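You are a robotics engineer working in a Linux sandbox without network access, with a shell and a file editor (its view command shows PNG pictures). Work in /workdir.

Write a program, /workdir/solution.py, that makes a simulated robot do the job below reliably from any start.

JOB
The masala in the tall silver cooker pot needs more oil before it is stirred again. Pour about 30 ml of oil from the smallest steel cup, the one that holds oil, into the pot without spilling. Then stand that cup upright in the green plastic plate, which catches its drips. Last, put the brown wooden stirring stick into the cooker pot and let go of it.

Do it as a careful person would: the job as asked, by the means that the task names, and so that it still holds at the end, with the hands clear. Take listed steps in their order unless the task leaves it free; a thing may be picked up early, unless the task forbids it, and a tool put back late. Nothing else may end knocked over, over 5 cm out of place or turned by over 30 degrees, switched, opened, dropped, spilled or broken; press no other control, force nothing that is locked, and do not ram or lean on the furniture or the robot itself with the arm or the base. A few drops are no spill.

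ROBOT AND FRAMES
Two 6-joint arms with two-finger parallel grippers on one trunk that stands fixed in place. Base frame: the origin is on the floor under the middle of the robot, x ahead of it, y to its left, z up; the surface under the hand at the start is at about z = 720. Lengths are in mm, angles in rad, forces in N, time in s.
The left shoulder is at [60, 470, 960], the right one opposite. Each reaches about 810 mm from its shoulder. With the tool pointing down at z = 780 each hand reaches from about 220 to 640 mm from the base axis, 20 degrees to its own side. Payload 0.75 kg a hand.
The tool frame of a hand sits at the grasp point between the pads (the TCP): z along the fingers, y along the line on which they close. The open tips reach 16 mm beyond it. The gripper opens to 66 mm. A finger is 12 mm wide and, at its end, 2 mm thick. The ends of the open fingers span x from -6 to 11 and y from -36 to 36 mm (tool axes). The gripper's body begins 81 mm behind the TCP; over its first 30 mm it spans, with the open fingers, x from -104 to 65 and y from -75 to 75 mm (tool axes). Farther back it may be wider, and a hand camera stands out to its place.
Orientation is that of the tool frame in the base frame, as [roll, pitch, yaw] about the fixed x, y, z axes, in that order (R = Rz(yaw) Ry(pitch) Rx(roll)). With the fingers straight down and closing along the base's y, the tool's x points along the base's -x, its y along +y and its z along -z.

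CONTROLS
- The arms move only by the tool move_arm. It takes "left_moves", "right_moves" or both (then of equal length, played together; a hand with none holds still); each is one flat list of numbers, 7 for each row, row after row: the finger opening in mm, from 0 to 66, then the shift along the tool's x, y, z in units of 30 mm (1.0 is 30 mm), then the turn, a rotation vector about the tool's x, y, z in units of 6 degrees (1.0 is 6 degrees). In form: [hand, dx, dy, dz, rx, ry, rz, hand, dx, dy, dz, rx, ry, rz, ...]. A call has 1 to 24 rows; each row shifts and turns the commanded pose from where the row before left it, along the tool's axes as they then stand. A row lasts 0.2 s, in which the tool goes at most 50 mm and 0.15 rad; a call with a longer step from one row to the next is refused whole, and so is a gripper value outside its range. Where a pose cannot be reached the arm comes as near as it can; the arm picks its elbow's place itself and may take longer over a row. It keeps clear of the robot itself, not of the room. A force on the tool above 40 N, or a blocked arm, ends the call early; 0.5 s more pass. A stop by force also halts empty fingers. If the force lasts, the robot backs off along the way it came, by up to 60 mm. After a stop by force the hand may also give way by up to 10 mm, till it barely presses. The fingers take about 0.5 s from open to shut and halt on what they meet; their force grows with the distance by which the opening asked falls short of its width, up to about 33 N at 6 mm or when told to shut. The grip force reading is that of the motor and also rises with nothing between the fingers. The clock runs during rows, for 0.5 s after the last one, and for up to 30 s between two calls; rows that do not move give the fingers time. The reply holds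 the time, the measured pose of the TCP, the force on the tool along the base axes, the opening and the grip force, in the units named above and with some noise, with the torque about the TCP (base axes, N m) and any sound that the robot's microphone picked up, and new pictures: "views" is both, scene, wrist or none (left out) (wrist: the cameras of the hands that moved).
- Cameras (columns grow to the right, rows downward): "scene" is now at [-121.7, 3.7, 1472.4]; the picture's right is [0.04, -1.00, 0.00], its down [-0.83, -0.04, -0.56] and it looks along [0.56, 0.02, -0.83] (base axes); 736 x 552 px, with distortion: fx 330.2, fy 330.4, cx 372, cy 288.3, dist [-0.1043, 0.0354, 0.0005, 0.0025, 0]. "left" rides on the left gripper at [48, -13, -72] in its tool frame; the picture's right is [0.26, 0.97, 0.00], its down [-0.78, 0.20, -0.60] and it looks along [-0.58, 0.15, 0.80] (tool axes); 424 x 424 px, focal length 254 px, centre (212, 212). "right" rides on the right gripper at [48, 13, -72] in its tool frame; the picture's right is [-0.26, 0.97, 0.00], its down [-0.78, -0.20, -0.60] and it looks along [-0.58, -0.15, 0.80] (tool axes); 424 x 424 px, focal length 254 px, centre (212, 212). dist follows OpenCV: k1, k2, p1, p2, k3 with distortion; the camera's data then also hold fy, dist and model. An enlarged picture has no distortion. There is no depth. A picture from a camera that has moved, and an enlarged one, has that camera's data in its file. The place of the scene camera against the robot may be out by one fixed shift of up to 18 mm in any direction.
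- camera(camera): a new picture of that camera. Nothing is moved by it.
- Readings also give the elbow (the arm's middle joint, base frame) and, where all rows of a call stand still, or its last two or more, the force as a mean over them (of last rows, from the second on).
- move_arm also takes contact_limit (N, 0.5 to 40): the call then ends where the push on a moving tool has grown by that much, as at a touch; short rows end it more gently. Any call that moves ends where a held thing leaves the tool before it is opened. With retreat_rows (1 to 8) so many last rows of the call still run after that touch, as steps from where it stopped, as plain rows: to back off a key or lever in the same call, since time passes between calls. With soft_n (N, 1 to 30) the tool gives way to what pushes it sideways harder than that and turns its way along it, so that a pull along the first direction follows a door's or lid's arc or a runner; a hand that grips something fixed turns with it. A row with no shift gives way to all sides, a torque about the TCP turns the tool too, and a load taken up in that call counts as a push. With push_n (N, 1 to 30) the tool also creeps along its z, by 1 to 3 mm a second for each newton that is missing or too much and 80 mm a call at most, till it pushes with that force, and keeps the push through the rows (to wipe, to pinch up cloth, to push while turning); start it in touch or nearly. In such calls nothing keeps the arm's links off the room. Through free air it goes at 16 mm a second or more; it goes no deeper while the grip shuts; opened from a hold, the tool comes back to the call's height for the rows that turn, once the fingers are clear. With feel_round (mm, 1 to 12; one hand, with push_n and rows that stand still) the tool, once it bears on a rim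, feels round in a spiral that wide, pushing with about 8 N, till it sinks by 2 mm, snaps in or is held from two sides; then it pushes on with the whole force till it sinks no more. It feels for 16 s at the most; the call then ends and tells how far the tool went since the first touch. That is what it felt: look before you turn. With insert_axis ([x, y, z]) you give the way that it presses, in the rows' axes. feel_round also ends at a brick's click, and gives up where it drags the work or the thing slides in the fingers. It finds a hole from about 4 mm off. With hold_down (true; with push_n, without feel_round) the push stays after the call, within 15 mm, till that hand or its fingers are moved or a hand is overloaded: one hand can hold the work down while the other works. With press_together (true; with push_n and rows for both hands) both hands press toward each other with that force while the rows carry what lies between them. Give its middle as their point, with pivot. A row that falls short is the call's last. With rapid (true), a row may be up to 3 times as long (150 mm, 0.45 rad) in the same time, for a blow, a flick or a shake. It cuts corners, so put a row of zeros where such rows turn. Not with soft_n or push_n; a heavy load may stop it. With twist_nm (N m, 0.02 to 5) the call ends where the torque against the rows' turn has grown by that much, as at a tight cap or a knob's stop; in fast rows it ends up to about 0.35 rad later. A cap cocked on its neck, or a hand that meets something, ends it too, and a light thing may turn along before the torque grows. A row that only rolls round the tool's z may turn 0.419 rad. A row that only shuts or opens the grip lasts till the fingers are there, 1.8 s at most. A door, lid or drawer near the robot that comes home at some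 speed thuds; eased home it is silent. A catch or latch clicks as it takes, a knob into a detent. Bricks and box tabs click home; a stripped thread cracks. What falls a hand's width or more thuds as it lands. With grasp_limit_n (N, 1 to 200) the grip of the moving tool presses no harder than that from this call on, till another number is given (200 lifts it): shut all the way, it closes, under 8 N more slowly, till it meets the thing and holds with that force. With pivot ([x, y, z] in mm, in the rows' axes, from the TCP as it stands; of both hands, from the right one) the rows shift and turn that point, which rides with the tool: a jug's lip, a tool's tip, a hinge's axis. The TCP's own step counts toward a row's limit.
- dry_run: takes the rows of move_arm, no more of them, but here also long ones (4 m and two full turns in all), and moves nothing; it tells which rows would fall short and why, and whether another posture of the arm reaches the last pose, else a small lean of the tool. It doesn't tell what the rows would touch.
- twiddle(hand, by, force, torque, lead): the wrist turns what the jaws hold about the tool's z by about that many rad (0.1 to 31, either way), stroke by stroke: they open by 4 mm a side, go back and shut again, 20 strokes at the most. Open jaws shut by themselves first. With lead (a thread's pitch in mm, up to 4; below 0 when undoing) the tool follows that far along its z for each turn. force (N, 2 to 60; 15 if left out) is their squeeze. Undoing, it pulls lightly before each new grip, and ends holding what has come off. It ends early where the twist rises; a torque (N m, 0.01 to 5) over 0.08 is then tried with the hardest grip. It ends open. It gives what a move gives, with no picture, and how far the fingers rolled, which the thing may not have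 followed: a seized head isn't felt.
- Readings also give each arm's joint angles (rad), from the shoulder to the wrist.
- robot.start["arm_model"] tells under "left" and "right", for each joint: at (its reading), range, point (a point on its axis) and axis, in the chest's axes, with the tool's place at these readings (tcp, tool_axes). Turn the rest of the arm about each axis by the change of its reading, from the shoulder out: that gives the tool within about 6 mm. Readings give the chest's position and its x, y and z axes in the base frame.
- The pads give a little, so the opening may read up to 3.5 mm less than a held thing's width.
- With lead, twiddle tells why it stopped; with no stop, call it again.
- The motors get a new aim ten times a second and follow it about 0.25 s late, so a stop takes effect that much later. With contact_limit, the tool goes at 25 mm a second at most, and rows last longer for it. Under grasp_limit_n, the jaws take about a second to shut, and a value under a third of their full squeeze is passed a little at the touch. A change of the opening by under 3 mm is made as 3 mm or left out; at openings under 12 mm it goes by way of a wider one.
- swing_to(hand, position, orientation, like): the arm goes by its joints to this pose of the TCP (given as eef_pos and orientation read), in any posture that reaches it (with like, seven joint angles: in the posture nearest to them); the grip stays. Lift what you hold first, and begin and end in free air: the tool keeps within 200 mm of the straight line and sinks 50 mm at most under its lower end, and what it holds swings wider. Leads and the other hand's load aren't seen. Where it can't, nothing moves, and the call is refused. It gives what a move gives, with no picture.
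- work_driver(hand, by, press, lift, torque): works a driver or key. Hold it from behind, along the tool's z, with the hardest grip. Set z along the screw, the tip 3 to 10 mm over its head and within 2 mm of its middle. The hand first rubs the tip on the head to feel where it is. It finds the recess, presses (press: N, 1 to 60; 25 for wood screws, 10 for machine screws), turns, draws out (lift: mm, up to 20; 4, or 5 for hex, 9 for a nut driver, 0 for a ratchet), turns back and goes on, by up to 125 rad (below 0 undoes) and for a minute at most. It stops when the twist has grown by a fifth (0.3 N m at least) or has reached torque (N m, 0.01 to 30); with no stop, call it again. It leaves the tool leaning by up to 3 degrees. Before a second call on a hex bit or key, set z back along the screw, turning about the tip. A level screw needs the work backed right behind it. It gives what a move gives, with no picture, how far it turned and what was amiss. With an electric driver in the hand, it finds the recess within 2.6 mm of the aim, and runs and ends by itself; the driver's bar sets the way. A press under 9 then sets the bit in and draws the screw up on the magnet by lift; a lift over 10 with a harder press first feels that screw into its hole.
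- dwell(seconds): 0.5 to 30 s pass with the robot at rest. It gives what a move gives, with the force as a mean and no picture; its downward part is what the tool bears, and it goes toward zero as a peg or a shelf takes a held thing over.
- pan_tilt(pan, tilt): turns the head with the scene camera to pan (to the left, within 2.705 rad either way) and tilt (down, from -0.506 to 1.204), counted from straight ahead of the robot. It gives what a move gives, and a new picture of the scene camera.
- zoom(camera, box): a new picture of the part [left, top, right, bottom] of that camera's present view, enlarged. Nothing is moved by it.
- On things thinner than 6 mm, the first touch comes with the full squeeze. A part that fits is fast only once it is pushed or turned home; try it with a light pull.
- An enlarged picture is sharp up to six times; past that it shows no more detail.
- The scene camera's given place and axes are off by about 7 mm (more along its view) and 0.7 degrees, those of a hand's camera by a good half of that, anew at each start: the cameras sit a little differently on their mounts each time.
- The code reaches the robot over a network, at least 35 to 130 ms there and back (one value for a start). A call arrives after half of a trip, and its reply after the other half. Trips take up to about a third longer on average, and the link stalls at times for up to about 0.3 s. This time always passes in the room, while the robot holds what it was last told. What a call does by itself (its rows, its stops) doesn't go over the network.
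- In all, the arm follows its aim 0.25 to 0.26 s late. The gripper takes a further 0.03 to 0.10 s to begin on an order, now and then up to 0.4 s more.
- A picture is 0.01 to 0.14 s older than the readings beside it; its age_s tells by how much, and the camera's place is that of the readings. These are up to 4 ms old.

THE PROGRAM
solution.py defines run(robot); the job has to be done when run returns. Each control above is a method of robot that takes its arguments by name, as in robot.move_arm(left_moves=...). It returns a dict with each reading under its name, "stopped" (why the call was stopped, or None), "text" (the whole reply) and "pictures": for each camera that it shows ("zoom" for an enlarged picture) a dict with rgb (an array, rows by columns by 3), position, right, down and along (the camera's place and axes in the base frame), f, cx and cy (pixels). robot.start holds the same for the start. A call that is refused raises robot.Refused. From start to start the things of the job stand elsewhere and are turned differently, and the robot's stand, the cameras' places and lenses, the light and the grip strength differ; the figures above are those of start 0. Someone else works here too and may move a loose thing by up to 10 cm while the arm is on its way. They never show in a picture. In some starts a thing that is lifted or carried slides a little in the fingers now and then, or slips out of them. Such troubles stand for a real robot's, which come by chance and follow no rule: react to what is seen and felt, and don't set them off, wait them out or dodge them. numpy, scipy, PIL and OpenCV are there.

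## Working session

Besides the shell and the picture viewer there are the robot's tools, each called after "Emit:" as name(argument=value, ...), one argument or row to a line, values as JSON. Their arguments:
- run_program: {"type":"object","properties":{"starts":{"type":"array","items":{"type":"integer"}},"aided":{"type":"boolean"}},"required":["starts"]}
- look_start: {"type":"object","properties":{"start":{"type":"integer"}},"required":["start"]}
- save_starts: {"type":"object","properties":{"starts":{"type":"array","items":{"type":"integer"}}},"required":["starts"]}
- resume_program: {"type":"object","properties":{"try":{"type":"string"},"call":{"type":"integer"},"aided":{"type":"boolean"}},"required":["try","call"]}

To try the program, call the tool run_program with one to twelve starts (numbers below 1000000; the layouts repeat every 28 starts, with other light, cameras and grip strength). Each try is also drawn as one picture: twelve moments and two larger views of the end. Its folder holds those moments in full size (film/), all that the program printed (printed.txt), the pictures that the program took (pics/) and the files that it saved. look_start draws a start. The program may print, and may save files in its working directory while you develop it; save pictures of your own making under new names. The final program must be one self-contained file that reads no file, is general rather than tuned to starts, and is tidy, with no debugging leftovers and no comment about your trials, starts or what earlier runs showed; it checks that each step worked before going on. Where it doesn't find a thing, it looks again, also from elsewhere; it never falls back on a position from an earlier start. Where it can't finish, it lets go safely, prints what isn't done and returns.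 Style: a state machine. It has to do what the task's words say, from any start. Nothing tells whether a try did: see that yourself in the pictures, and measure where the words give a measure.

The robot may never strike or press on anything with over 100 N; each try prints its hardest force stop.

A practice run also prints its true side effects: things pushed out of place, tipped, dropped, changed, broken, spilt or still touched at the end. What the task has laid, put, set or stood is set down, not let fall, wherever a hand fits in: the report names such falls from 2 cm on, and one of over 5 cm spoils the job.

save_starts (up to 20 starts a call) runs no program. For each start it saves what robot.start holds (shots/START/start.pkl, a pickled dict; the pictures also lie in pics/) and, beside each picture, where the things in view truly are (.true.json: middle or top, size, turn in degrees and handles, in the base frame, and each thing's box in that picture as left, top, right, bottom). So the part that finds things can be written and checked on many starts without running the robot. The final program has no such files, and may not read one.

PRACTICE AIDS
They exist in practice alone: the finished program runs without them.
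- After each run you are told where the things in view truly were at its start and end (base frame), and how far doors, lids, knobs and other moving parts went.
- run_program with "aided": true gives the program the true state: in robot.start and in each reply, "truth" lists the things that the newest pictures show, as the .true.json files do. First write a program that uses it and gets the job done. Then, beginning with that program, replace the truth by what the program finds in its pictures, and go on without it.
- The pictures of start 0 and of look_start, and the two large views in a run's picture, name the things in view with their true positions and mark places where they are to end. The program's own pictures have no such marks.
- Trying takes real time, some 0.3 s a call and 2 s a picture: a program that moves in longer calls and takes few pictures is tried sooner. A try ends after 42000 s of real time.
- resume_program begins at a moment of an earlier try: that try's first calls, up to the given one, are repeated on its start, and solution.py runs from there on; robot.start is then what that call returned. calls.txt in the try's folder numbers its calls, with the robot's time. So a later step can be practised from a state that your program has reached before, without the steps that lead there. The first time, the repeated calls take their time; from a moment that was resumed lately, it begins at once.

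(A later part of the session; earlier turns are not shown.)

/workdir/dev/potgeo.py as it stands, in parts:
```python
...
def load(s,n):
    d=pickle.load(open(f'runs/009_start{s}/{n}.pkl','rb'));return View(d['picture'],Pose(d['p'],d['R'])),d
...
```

Emit:
run_program(
  starts=[112,113,114,115,116,117,118,119,120,121,122,125],
)

```text
start 112: the program ran to its end; ended at 254 s after 193 calls; force stops 0; side effects: none; picture: runs/022_start112/film.png
truly, at the start (base frame, mm): small oil cup middle [477.0, -335.0, 751.0], turned -169.0 degrees; pressure cooker pot middle [430.0, 0.0, 788.0], turned -90.0 degrees; green plastic plate middle [327.0, -276.0, 729.0], turned 90.0 degrees; wooden stirring stick middle [504.0, 217.0, 724.0], turned 2.0 degrees; blue jar lid middle [648.0, -39.0, 838.0], turned -90.0 degrees
truly, at the end (base frame, mm): small oil cup middle [327.0, -282.0, 755.0], turned -177.0 degrees; pressure cooker pot middle [430.0, 0.0, 788.0], turned -90.0 degrees; green plastic plate middle [332.0, -280.0, 729.0], turned 87.0 degrees; wooden stirring stick middle [432.0, 0.0, 767.0], turned -49.0 degrees
truly, parts that move: power key slides from 0 (shut) to 2 (open) mm: -0 at the start, -0 to -0 on the way, -0 at the end; black gas knob turns from 0 (shut) to 160 (open) degrees: 0 at the start, 0 to 0 on the way, 0 at the end; plus key slides from 0 (shut) to 2 (open) mm: -0 at the start, -0 to -0 on the way, -0 at the end; minus key slides from 0 (shut) to 2 (open) mm: -0 at the start, -0 to -0 on the way, -0 at the end; matchbox tray slides from 0 (shut) to 36 (open) mm: 0 at the start, 0 to 0 on the way, 0 at the end; brass gas spindle turns from 0 (shut) to 160 (open) degrees: 0 at the start, 0 to 0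 on the way, 0 at the end
TAKE_STICK: the stick is not seen lying where it was
Poured about 29.2 ml of oil into the pot.
The job is done.

start 113: the program ran to its end; ended at 222 s after 163 calls; force stops 0; side effects: none; picture: runs/022_start113/film.png
truly, at the start (base frame, mm): small oil cup middle [542.0, -240.0, 751.0], turned -28.0 degrees; pressure cooker pot middle [453.0, 22.0, 788.0], turned -88.0 degrees; green plastic plate middle [372.0, -218.0, 729.0], turned -98.0 degrees; wooden stirring stick middle [365.0, 427.0, 724.0], turned 118.0 degrees; blue jar lid middle [698.0, 11.0, 838.0], turned -90.0 degrees
truly, at the end (base frame, mm): small oil cup middle [370.0, -222.0, 755.0], turned -7.0 degrees; pressure cooker pot middle [453.0, 22.0, 788.0], turned -88.0 degrees; green plastic plate middle [373.0, -222.0, 729.0], turned -99.0 degrees; wooden stirring stick middle [455.0, 22.0, 766.0], turned -45.0 degrees
truly, parts that move: power key slides from 0 (shut) to 2 (open) mm: -0 at the start, -0 to -0 on the way, -0 at the end; black gas knob turns from 0 (shut) to 160 (open) degrees: 0 at the start, 0 to 0 on the way, 0 at the end; plus key slides from 0 (shut) to 2 (open) mm: -0 at the start, -0 to -0 on the way, -0 at the end; matchbox tray slides from 0 (shut) to 36 (open) mm: 0 at the start, 0 to 0 on the way, 0 at the end
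Poured about 30.9 ml of oil into the pot.
The job is done.

start 114: the program ran to its end; ended at 253 s after 183 calls; force stops 0; side effects: none; picture: runs/022_start114/film.png
truly, at the start (base frame, mm): small oil cup middle [470.0, -182.0, 751.0], turned 172.0 degrees; pressure cooker pot middle [430.0, 0.0, 788.0], turned -90.0 degrees; green plastic plate middle [392.0, -360.0, 729.0], turned -20.0 degrees; wooden stirring stick middle [395.0, 488.0, 724.0], turned 69.0 degrees; blue jar lid middle [648.0, -39.0, 838.0], turned -90.0 degrees; eggshell half middle [626.0, 89.0, 732.0], turned 110.0 degrees; eggshell half middle [613.0, 43.0, 732.0], turned 160.0 degrees
truly, at the end (base frame, mm): small oil cup middle [380.0, -362.0, 755.0], turned 157.0 degrees; pressure cooker pot middle [430.0, 0.0, 788.0], turned -90.0 degrees; green plastic plate middle [389.0, -364.0, 729.0], turned -20.0 degrees; wooden stirring stick middle [427.0, -3.0, 768.0], turned -51.0 degrees
truly, parts that move: power key slides from 0 (shut) to 2 (open) mm: -0 at the start, -0 to -0 on the way, -0 at the end; black gas knob turns from 0 (shut) to 160 (open) degrees: 0 at the start, 0 to 0 on the way, 0 at the end; plus key slides from 0 (shut) to 2 (open) mm: -0 at the start, -0 to -0 on the way, -0 at the end; minus key slides from 0 (shut) to 2 (open) mm: -0 at the start, -0 to -0 on the way, -0 at the end; matchbox tray slides from 0 (shut) to 36 (open) mm: 0 at the start, 0 to 0 on the way, 0 at the end
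Poured about 30.5 ml of oil into the pot.
The job is done.

start 115: the program ran to its end; ended at 225 s after 171 calls; force stops 0; side effects: none; picture: runs/022_start115/film.png
truly, at the start (base frame, mm): small oil cup middle [486.0, -175.0, 751.0], turned -143.0 degrees; pressure cooker pot middle [386.0, 50.0, 788.0], turned 151.0 degrees; green plastic plate middle [323.0, -268.0, 729.0], turned 82.0 degrees; wooden stirring stick middle [387.0, 285.0, 724.0], turned -156.0 degrees; blue jar lid middle [648.0, -39.0, 838.0], turned -90.0 degrees; eggshell half middle [579.0, 9.0, 732.0], turned -150.0 degrees; soya chunk middle [619.0, -182.0, 728.0], turned -171.0 degrees
truly, at the end (base frame, mm): small oil cup middle [317.0, -264.0, 755.0], turned -123.0 degrees; pressure cooker pot middle [386.0, 50.0, 788.0], turned 151.0 degrees; green plastic plate middle [323.0, -268.0, 729.0], turned 82.0 degrees; wooden stirring stick middle [387.0, 49.0, 766.0], turned -51.0 degrees
truly, parts that move: black gas knob turns from 0 (shut) to 160 (open) degrees: 0 at the start, 0 to 0 on the way, 0 at the end; power key slides from 0 (shut) to 2 (open) mm: -0 at the start, -0 to -0 on the way, -0 at the end; plus key slides from 0 (shut) to 2 (open) mm: -0 at the start, -0 to -0 on the way, -0 at the end; minus key slides from 0 (shut) to 2 (open) mm: -0 at the start, -0 to -0 on the way, -0 at the end; matchbox tray slides from 0 (shut) to 36 (open) mm: 0 at the start, 0 to 0 on the way, 0 at the end; brass gas spindle turns from 0 (shut) to 160 (open) degrees: 0 at the start, 0 to 0 on the way, 0 at the end
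Poured about 29.7 ml of oil into the pot.
The job is done.

start 116: the program ran to its end; ended at 236 s after 180 calls; force stops 0; side effects: none; picture: runs/022_start116/film.png
truly, at the start (base frame, mm): small oil cup middle [526.0, -281.0, 751.0], turned -5.0 degrees; pressure cooker pot middle [423.0, 109.0, 788.0], turned -98.0 degrees; green plastic plate middle [382.0, -319.0, 729.0], turned -79.0 degrees; wooden stirring stick middle [458.0, 508.0, 724.0], turned 120.0 degrees
truly, at the end (base frame, mm): small oil cup middle [383.0, -323.0, 755.0], turned 1.0 degrees; pressure cooker pot middle [423.0, 109.0, 788.0], turned -98.0 degrees; green plastic plate middle [386.0, -324.0, 729.0], turned -80.0 degrees; wooden stirring stick middle [422.0, 107.0, 768.0], turned -47.0 degrees
truly, parts that move: black gas knob turns from 0 (shut) to 160 (open) degrees: 0 at the start, 0 to 0 on the way, 0 at the end; plus key slides from 0 (shut) to 2 (open) mm: -0 at the start, -0 to -0 on the way, -0 at the end; minus key slides from 0 (shut) to 2 (open) mm: -0 at the start, -0 to -0 on the way, -0 at the end; matchbox tray slides from 0 (shut) to 36 (open) mm: 0 at the start, 0 to 0 on the way, 0 at the end; brass gas spindle turns from 0 (shut) to 160 (open) degrees: 0 at the start, 0 to 0 on the way, 0 at the end
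Poured about 30.3 ml of oil into the pot.
The job is done.

start 117: the program ran to its end; ended at 233 s after 175 calls; force stops 0; side effects: none; picture: runs/022_start117/film.png
truly, at the start (base frame, mm): small oil cup middle [476.0, -291.0, 751.0], turned 171.0 degrees; pressure cooker pot middle [337.0, 122.0, 788.0], turned -167.0 degrees; green plastic plate middle [318.0, -179.0, 729.0], turned 157.0 degrees; wooden stirring stick middle [367.0, 385.0, 724.0], turned 150.0 degrees; blue jar lid middle [648.0, 11.0, 838.0], turned -90.0 degrees; eggshell half middle [579.0, 59.0, 732.0], turned -150.0 degrees; eggshell half middle [613.0, 93.0, 732.0], turned 160.0 degrees; eggshell half middle [626.0, 139.0, 732.0], turned 110.0 degrees
truly, at the end (base frame, mm): small oil cup middle [308.0, -175.0, 755.0], turned -160.0 degrees; pressure cooker pot middle [337.0, 122.0, 788.0], turned -167.0 degrees; green plastic plate middle [319.0, -177.0, 729.0], turned 157.0 degrees; wooden stirring stick middle [335.0, 121.0, 767.0], turned -80.0 degrees
truly, parts that move: black gas knob turns from 0 (shut) to 160 (open) degrees: 0 at the start, 0 to 0 on the way, 0 at the end; power key slides from 0 (shut) to 2 (open) mm: -0 at the start, -0 to -0 on the way, -0 at the end; plus key slides from 0 (shut) to 2 (open) mm: -0 at the start, -0 to -0 on the way, -0 at the end; matchbox tray slides from 0 (shut) to 36 (open) mm: 0 at the start, 0 to 0 on the way, 0 at the end
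Poured about 30.1 ml of oil into the pot.
The job is done.

start 118: the program ran to its end; ended at 262 s after 181 calls; force stops 0; side effects: none; picture: runs/022_start118/film.png
truly, at the start (base frame, mm): small oil cup middle [503.0, -264.0, 751.0], turned -88.0 degrees; pressure cooker pot middle [369.0, -53.0, 788.0], turned -177.0 degrees; green plastic plate middle [337.0, -342.0, 729.0], turned -23.0 degrees; wooden stirring stick middle [309.0, 372.0, 724.0], turned 116.0 degrees; blue jar lid middle [648.0, -39.0, 838.0], turned -90.0 degrees; eggshell half middle [579.0, 9.0, 732.0], turned -150.0 degrees
truly, at the end (base frame, mm): small oil cup middle [325.0, -336.0, 755.0], turned -65.0 degrees; pressure cooker pot middle [369.0, -53.0, 788.0], turned -177.0 degrees; green plastic plate middle [337.0, -342.0, 729.0], turned -23.0 degrees; wooden stirring stick middle [368.0, -54.0, 767.0], turned -62.0 degrees
truly, parts that move: power key slides from 0 (shut) to 2 (open) mm: -0 at the start, -0 to -0 on the way, -0 at the end; plus key slides from 0 (shut) to 2 (open) mm: -0 at the start, -0 to -0 on the way, -0 at the end; black gas knob turns from 0 (shut) to 160 (open) degrees: 0 at the start, 0 to 0 on the way, 0 at the end; minus key slides from 0 (shut) to 2 (open) mm: -0 at the start, -0 to -0 on the way, -0 at the end; matchbox tray slides from 0 (shut) to 36 (open) mm: 0 at the start, 0 to 0 on the way, 0 at the end
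TAKE_STICK: the stick is not seen lying where it was
Poured about 30.8 ml of oil into the pot.
The job is done.

start 119: the program ran to its end; ended at 221 s after 165 calls; force stops 0; side effects: none; picture: runs/022_start119/film.png
truly, at the start (base frame, mm): small oil cup middle [484.0, -218.0, 751.0], turned 85.0 degrees; pressure cooker pot middle [430.0, 50.0, 788.0], turned -90.0 degrees; green plastic plate middle [326.0, -197.0, 729.0], turned -7.0 degrees; wooden stirring stick middle [549.0, 379.0, 724.0], turned 87.0 degrees
truly, at the end (base frame, mm): small oil cup middle [325.0, -198.0, 755.0], turned 96.0 degrees; pressure cooker pot middle [430.0, 50.0, 788.0], turned -90.0 degrees; green plastic plate middle [326.0, -197.0, 729.0], turned -7.0 degrees; wooden stirring stick middle [438.0, 55.0, 768.0], turned -56.0 degrees
truly, parts that move: power key slides from 0 (shut) to 2 (open) mm: -0 at the start, -0 to -0 on the way, -0 at the end; black gas knob turns from 0 (shut) to 160 (open) degrees: 0 at the start, 0 to 0 on the way, 0 at the end; plus key slides from 0 (shut) to 2 (open) mm: -0 at the start, -0 to -0 on the way, -0 at the end; minus key slides from 0 (shut) to 2 (open) mm: -0 at the start, -0 to -0 on the way, -0 at the end; matchbox tray slides from 0 (shut) to 36 (open) mm: 0 at the start, 0 to 0 on the way, 0 at the end; brass gas spindle turns from 0 (shut) to 160 (open) degrees: 0 at the start, 0 to 0 on the way, 0 at the end
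Poured about 29.3 ml of oil into the pot.
The job is done.

start 120: the program ran to its end; ended at 228 s after 171 calls; force stops 0; side effects: none; picture: runs/022_start120/film.png
truly, at the start (base frame, mm): small oil cup middle [491.0, -301.0, 751.0], turned 76.0 degrees; pressure cooker pot middle [402.0, 55.0, 788.0], turned 170.0 degrees; green plastic plate middle [321.0, -250.0, 729.0], turned -113.0 degrees; wooden stirring stick middle [313.0, 325.0, 724.0], turned 94.0 degrees; blue jar lid middle [648.0, -39.0, 838.0], turned -90.0 degrees; turmeric jar middle [648.0, -39.0, 781.0], turned -90.0 degrees; soya chunk middle [619.0, -182.0, 728.0], turned -171.0 degrees
truly, at the end (base frame, mm): small oil cup middle [318.0, -248.0, 755.0], turned 109.0 degrees; pressure cooker pot middle [402.0, 55.0, 788.0], turned 170.0 degrees; green plastic plate middle [321.0, -250.0, 729.0], turned -113.0 degrees; wooden stirring stick middle [403.0, 56.0, 769.0], turned -48.0 degrees
truly, parts that move: black gas knob turns from 0 (shut) to 160 (open) degrees: 0 at the start, 0 to 0 on the way, 0 at the end; power key slides from 0 (shut) to 2 (open) mm: -0 at the start, -0 to -0 on the way, -0 at the end; plus key slides from 0 (shut) to 2 (open) mm: -0 at the start, -0 to -0 on the way, -0 at the end; minus key slides from 0 (shut) to 2 (open) mm: -0 at the start, -0 to -0 on the way, -0 at the end; matchbox tray slides from 0 (shut) to 36 (open) mm: 0 at the start, 0 to 0 on the way, 0 at the end; brass gas spindle turns from 0 (shut) to 160 (open) degrees: 0 at the start, 0 to 0 on the way, 0 at the end
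Poured about 29.9 ml of oil into the pot.
The job is done.

start 121: the program ran to its end; ended at 222 s after 165 calls; force stops 0; side effects: none; picture: runs/022_start121/film.png
truly, at the start (base frame, mm): small oil cup middle [470.0, -268.0, 751.0], turned 177.0 degrees; pressure cooker pot middle [316.0, 24.0, 788.0], turned -88.0 degrees; green plastic plate middle [299.0, -209.0, 729.0], turned -103.0 degrees; wooden stirring stick middle [298.0, 277.0, 724.0], turned 102.0 degrees; blue jar lid middle [648.0, -89.0, 838.0], turned -90.0 degrees
truly, at the end (base frame, mm): small oil cup middle [297.0, -211.0, 755.0], turned -155.0 degrees; pressure cooker pot middle [316.0, 24.0, 788.0], turned -88.0 degrees; green plastic plate middle [302.0, -213.0, 729.0], turned -104.0 degrees; wooden stirring stick middle [308.0, 22.0, 768.0], turned -77.0 degrees
truly, parts that move: black gas knob turns from 0 (shut) to 160 (open) degrees: 0 at the start, 0 to 0 on the way, 0 at the end; power key slides from 0 (shut) to 2 (open) mm: -0 at the start, -0 to -0 on the way, -0 at the end; matchbox tray slides from 0 (shut) to 36 (open) mm: 0 at the start, 0 to 0 on the way, 0 at the end
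Poured about 31.1 ml of oil into the pot.
The job is done.

start 122: the program ran to its end; ended at 318 s after 218 calls; force stops 0; side effects: none; picture: runs/022_start122/film.png
truly, at the start (base frame, mm): small oil cup middle [481.0, -261.0, 751.0], turned -2.0 degrees; pressure cooker pot middle [374.0, 8.0, 788.0], turned 162.0 degrees; green plastic plate middle [352.0, -326.0, 729.0], turned 92.0 degrees; wooden stirring stick middle [326.0, 520.0, 724.0], turned 149.0 degrees; blue jar lid middle [648.0, 11.0, 838.0], turned -90.0 degrees; eggshell half middle [579.0, 59.0, 732.0], turned -150.0 degrees
truly, at the end (base frame, mm): small oil cup middle [351.0, -323.0, 755.0], turned -6.0 degrees; pressure cooker pot middle [374.0, 8.0, 788.0], turned 162.0 degrees; green plastic plate middle [356.0, -331.0, 729.0], turned 91.0 degrees; wooden stirring stick middle [368.0, 3.0, 768.0], turned -52.0 degrees
truly, parts that move: black gas knob turns from 0 (shut) to 160 (open) degrees: 0 at the start, 0 to 0 on the way, 0 at the end; power key slides from 0 (shut) to 2 (open) mm: -0 at the start, -0 to -0 on the way, -0 at the end; matchbox tray slides from 0 (shut) to 36 (open) mm: 0 at the start, 0 to 0 on the way, 0 at the end
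TAKE_STICK: the fingers are not round the stick's handle
Poured about 32.7 ml of oil into the pot.
The job is done.

start 125: the program ran to its end; ended at 243 s after 183 calls; force stops 0; side effects: none; picture: runs/022_start125/film.png
truly, at the start (base frame, mm): small oil cup middle [484.0, -240.0, 751.0], turned 168.0 degrees; pressure cooker pot middle [430.0, 50.0, 788.0], turned -90.0 degrees; green plastic plate middle [332.0, -265.0, 729.0], turned -175.0 degrees; wooden stirring stick middle [320.0, 432.0, 724.0], turned 138.0 degrees; blue jar lid middle [648.0, 11.0, 838.0], turned -90.0 degrees
truly, at the end (base frame, mm): small oil cup middle [332.0, -266.0, 755.0], turned 174.0 degrees; pressure cooker pot middle [430.0, 49.0, 788.0], turned -90.0 degrees; green plastic plate middle [333.0, -269.0, 729.0], turned -176.0 degrees; wooden stirring stick middle [423.0, 43.0, 768.0], turned -60.0 degrees
truly, parts that move: power key slides from 0 (shut) to 2 (open) mm: -0 at the start, -0 to -0 on the way, -0 at the end; black gas knob turns from 0 (shut) to 160 (open) degrees: 0 at the start, 0 to 0 on the way, 0 at the end; plus key slides from 0 (shut) to 2 (open) mm: -0 at the start, -0 to -0 on the way, -0 at the end; matchbox tray slides from 0 (shut) to 36 (open) mm: 0 at the start, 0 to 0 on the way, 0 at the end
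Poured about 30.1 ml of oil into the pot.
The job is done.
```

```bash
cd /workdir && cmp solution.py dev/final_v2.py && ls runs/022_start122 runs/022_start122/film && python3 - <<'E'
from PIL import Image, ImageDraw
import glob
S=[112,113,114,115,116,117,118,119,120,121,122,125]
W=Image.new('RGB',(4*400,3*300))
for i,s in enumerate(S):
    im=Image.open(f'runs/022_start{s}/film.png').convert('RGB').crop((53,600,586,1000)).resize((400,300))
    ImageDraw.Draw(im).text((4,4),str(s),fill=(255,0,0))
    W.paste(im,((i%4)*400,(i//4)*300))
W.save('dev/ends22.png')
E
```

```text
runs/022_start122:
calls.txt
film
film.png
pics
printed.txt
solution.py

runs/022_start122/film:
00_0s.png
01_8s.png
02_23s.png
03_40s.png
04_70s.png
05_94s.png
06_125s.png
07_153s.png
08_194s.png
09_232s.png
10_281s.png
11_318s.png
```

View /workdir/dev/ends22.png

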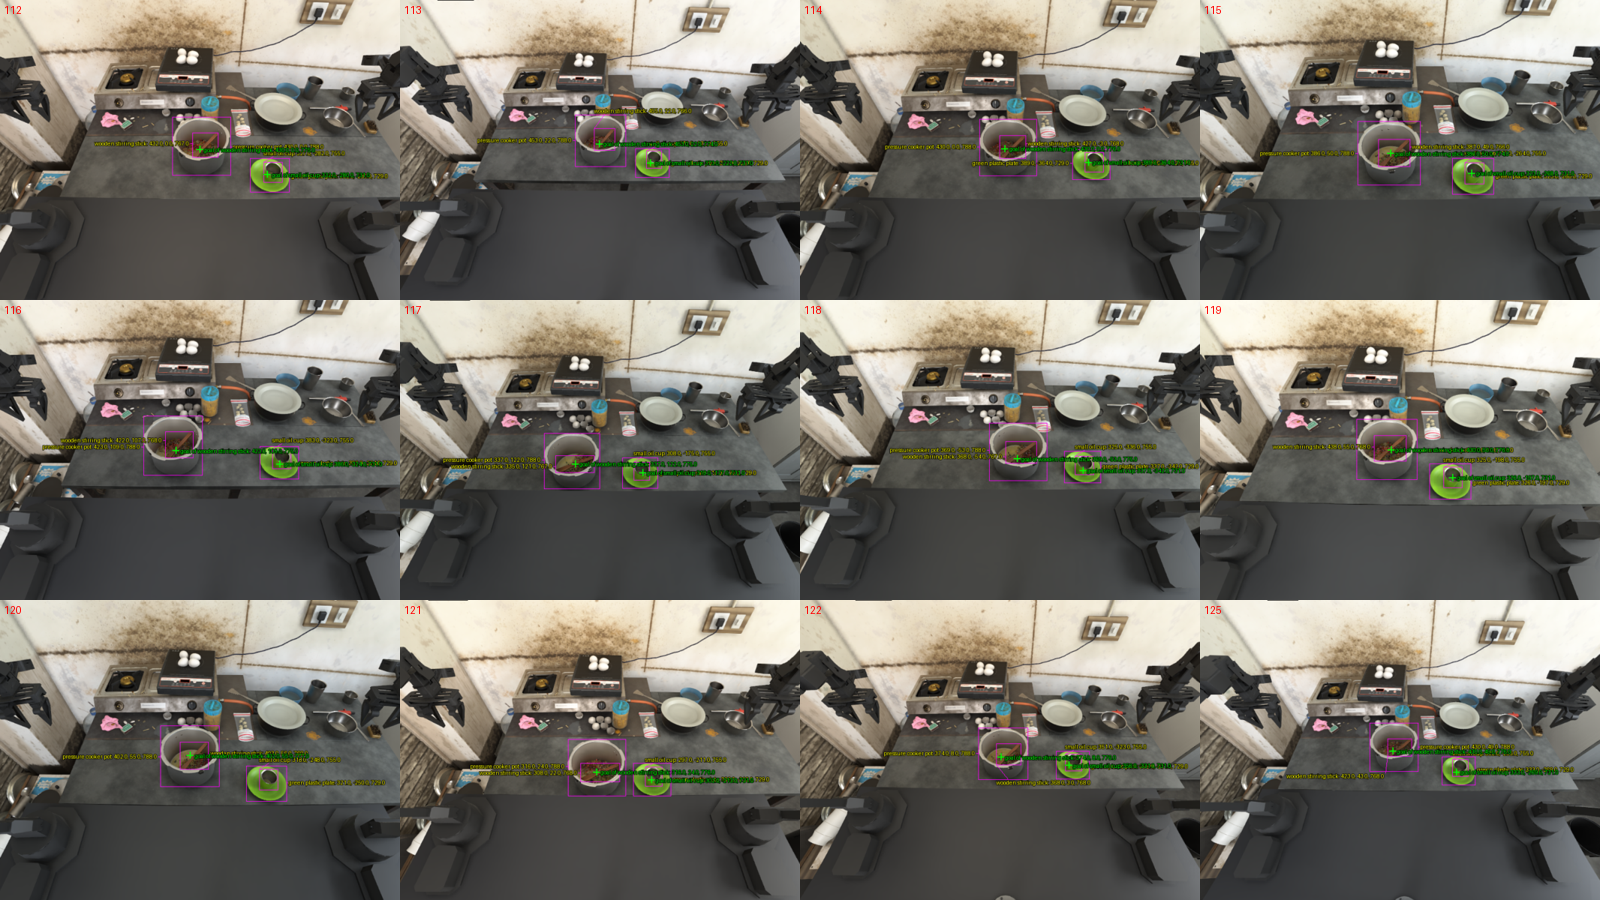

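```bash
cd /workdir && python3 - <<'E'
from PIL import Image, ImageDraw
import glob,os
W=Image.new('RGB',(5*320,3*300))
for r,s in enumerate((112,118,122)):
    fs=sorted(glob.glob(f'runs/022_start{s}/film/*.png'))
    for c,k in enumerate((1,7,8,9,10)):
        im=Image.open(fs[k]).convert('RGB');w,h=im.size
        im=im.crop((int(w*.08),int(h*.28),int(w*.52),int(h*.72))).resize((320,300))
        ImageDraw.Draw(im).text((4,4),f'{s} {os.path.basename(fs[k])}',fill=(255,255,0))
        W.paste(im,(c*320,r*300))
W.save('dev/detours22.png')
E
ls runs/022_start122/pics | grep left | tr '\n' ' '; echo; awk '{print $1,$2,$3,$4,$5}' runs/022_start122/calls.txt | sed -n '125,185p' | cut -c1-48 | paste - - - | column -t | cut -c1-190
```

```text
000_left.json 000_left.png 151_left.json 151_left.png 159_left.json 159_left.png 163_left.json 163_left.png 165_left.json 165_left.png 167_left.json 167_left.png 181_left.json 181_left.png 192_left.json 192_left.png 197_left.json 197_left.png 199_left.json 199_left.png 201_left.json 201_left.png 214_left.json 214_left.png 217_left.json 217_left.png 223_left.json 223_left.png 224_left.json 224_left.png 227_left.json 227_left.png 231_left.json 231_left.png 232_left.json 232_left.png 235_left.json 235_left.png 237_left.json 237_left.png 247_left.json 247_left.png bash: column: command not found
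```

View /workdir/dev/detours22.png

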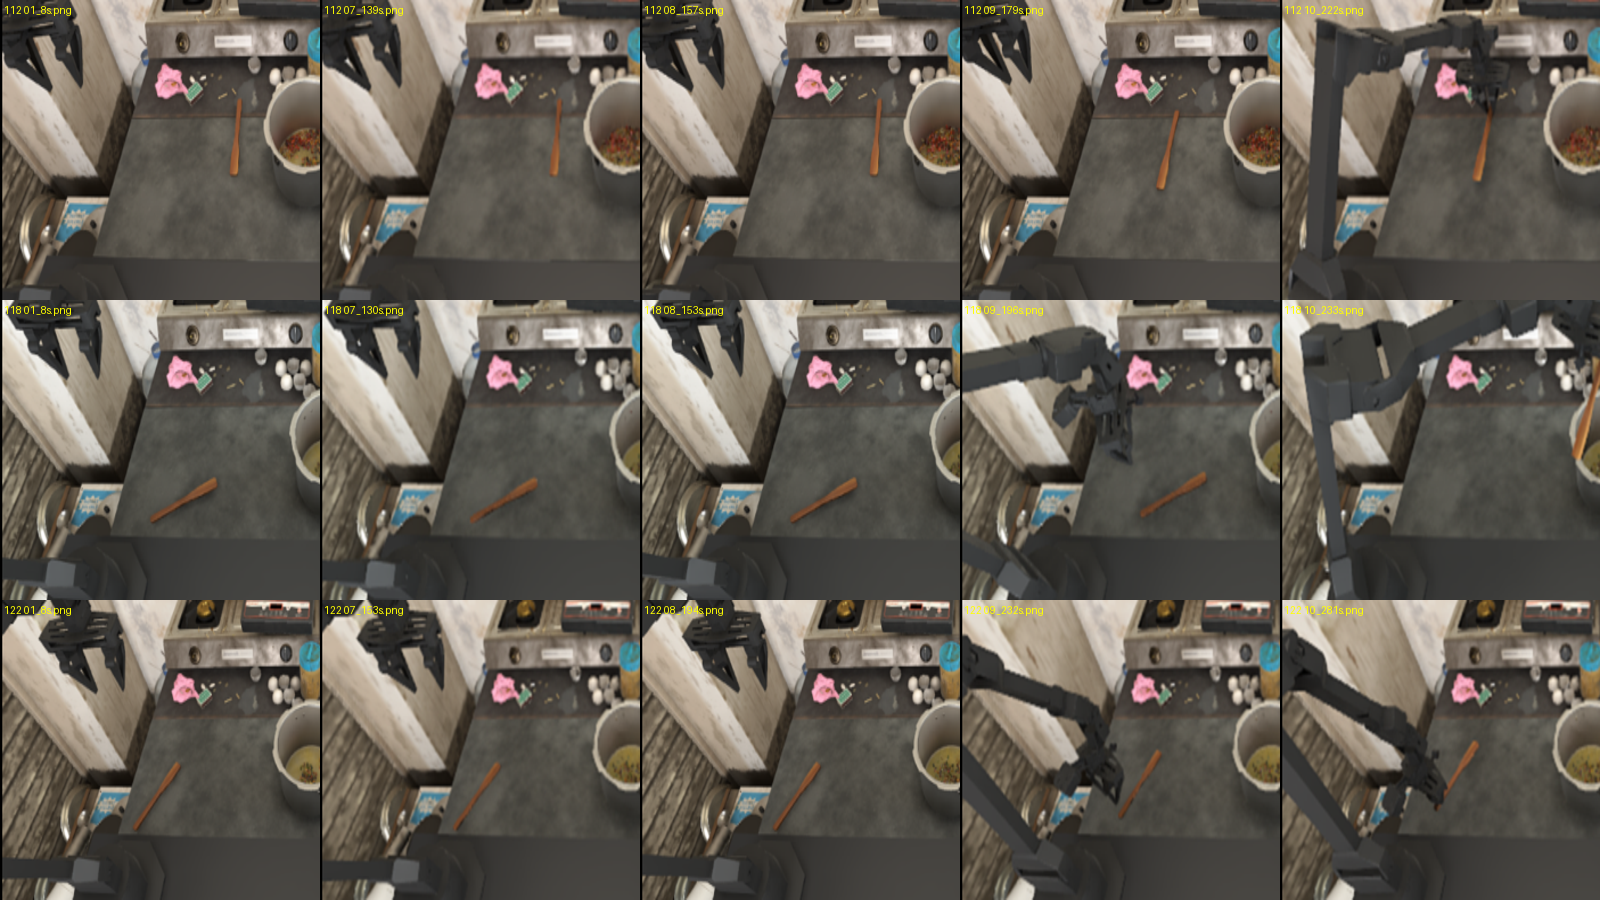

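```bash
cd /workdir && python3 - <<'E'
from PIL import Image, ImageDraw
import glob,os,json
W=Image.new('RGB',(5*300,3*300))
for r,s in enumerate((112,118,122)):
    fs=sorted(glob.glob(f'runs/022_start{s}/pics/*_left.png'))[2:7]
    for c,f in enumerate(fs):
        im=Image.open(f).convert('RGB').resize((300,300))
        z=json.load(open(f[:-4]+'.json'))['position'][2]
        ImageDraw.Draw(im).text((4,4),f'{s} {os.path.basename(f)} cam z {z:.0f}',fill=(255,255,0))
        W.paste(im,(c*300,r*300))
W.save('dev/detours22b.png')
E
```

```text
(no output)
```

View /workdir/dev/detours22b.png

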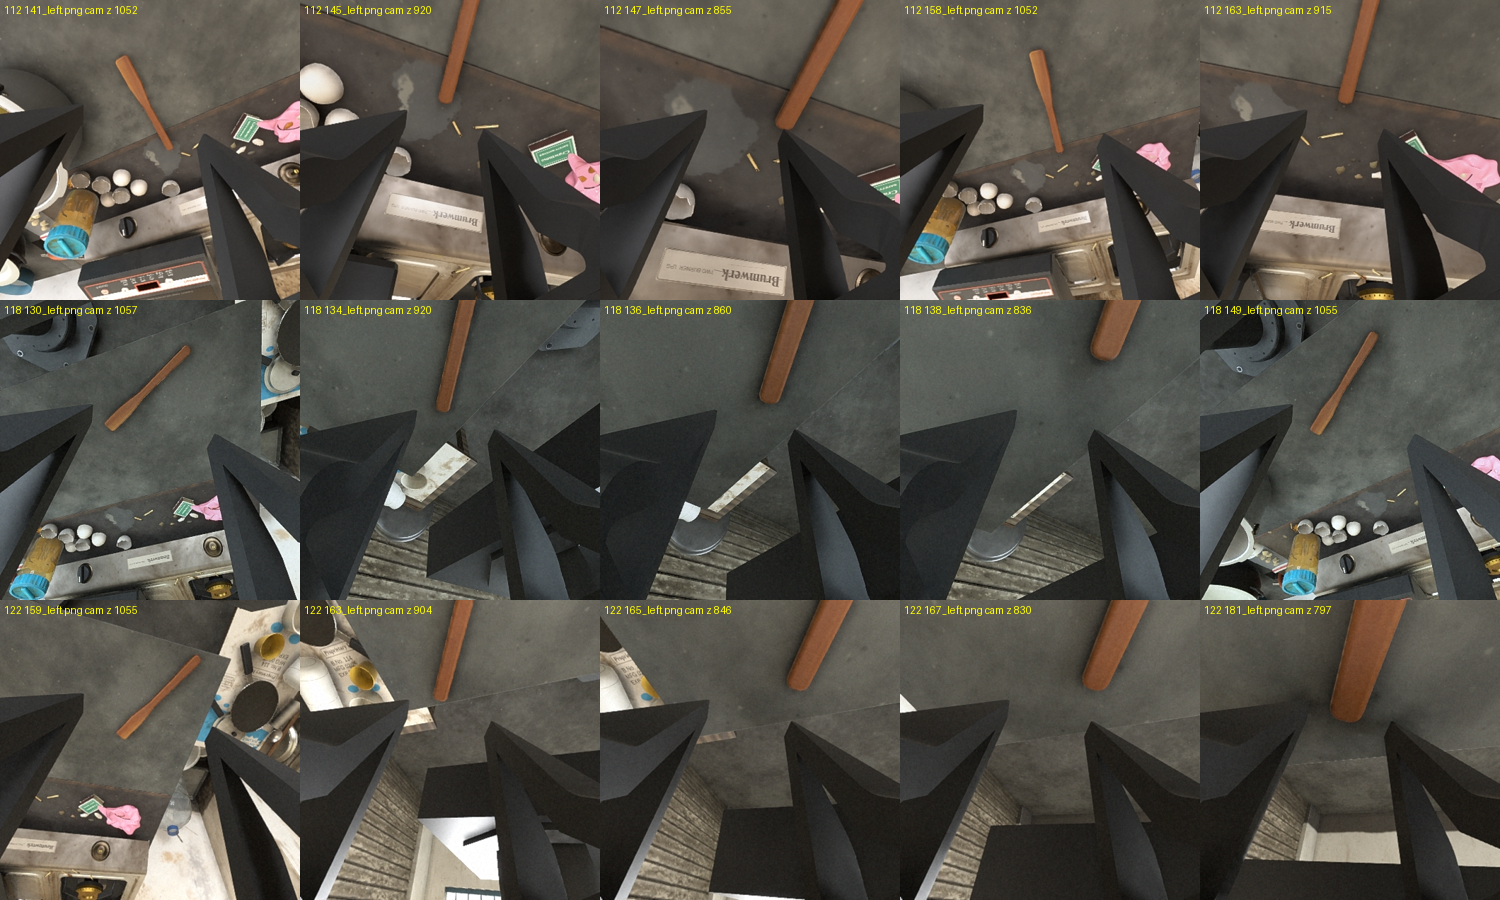

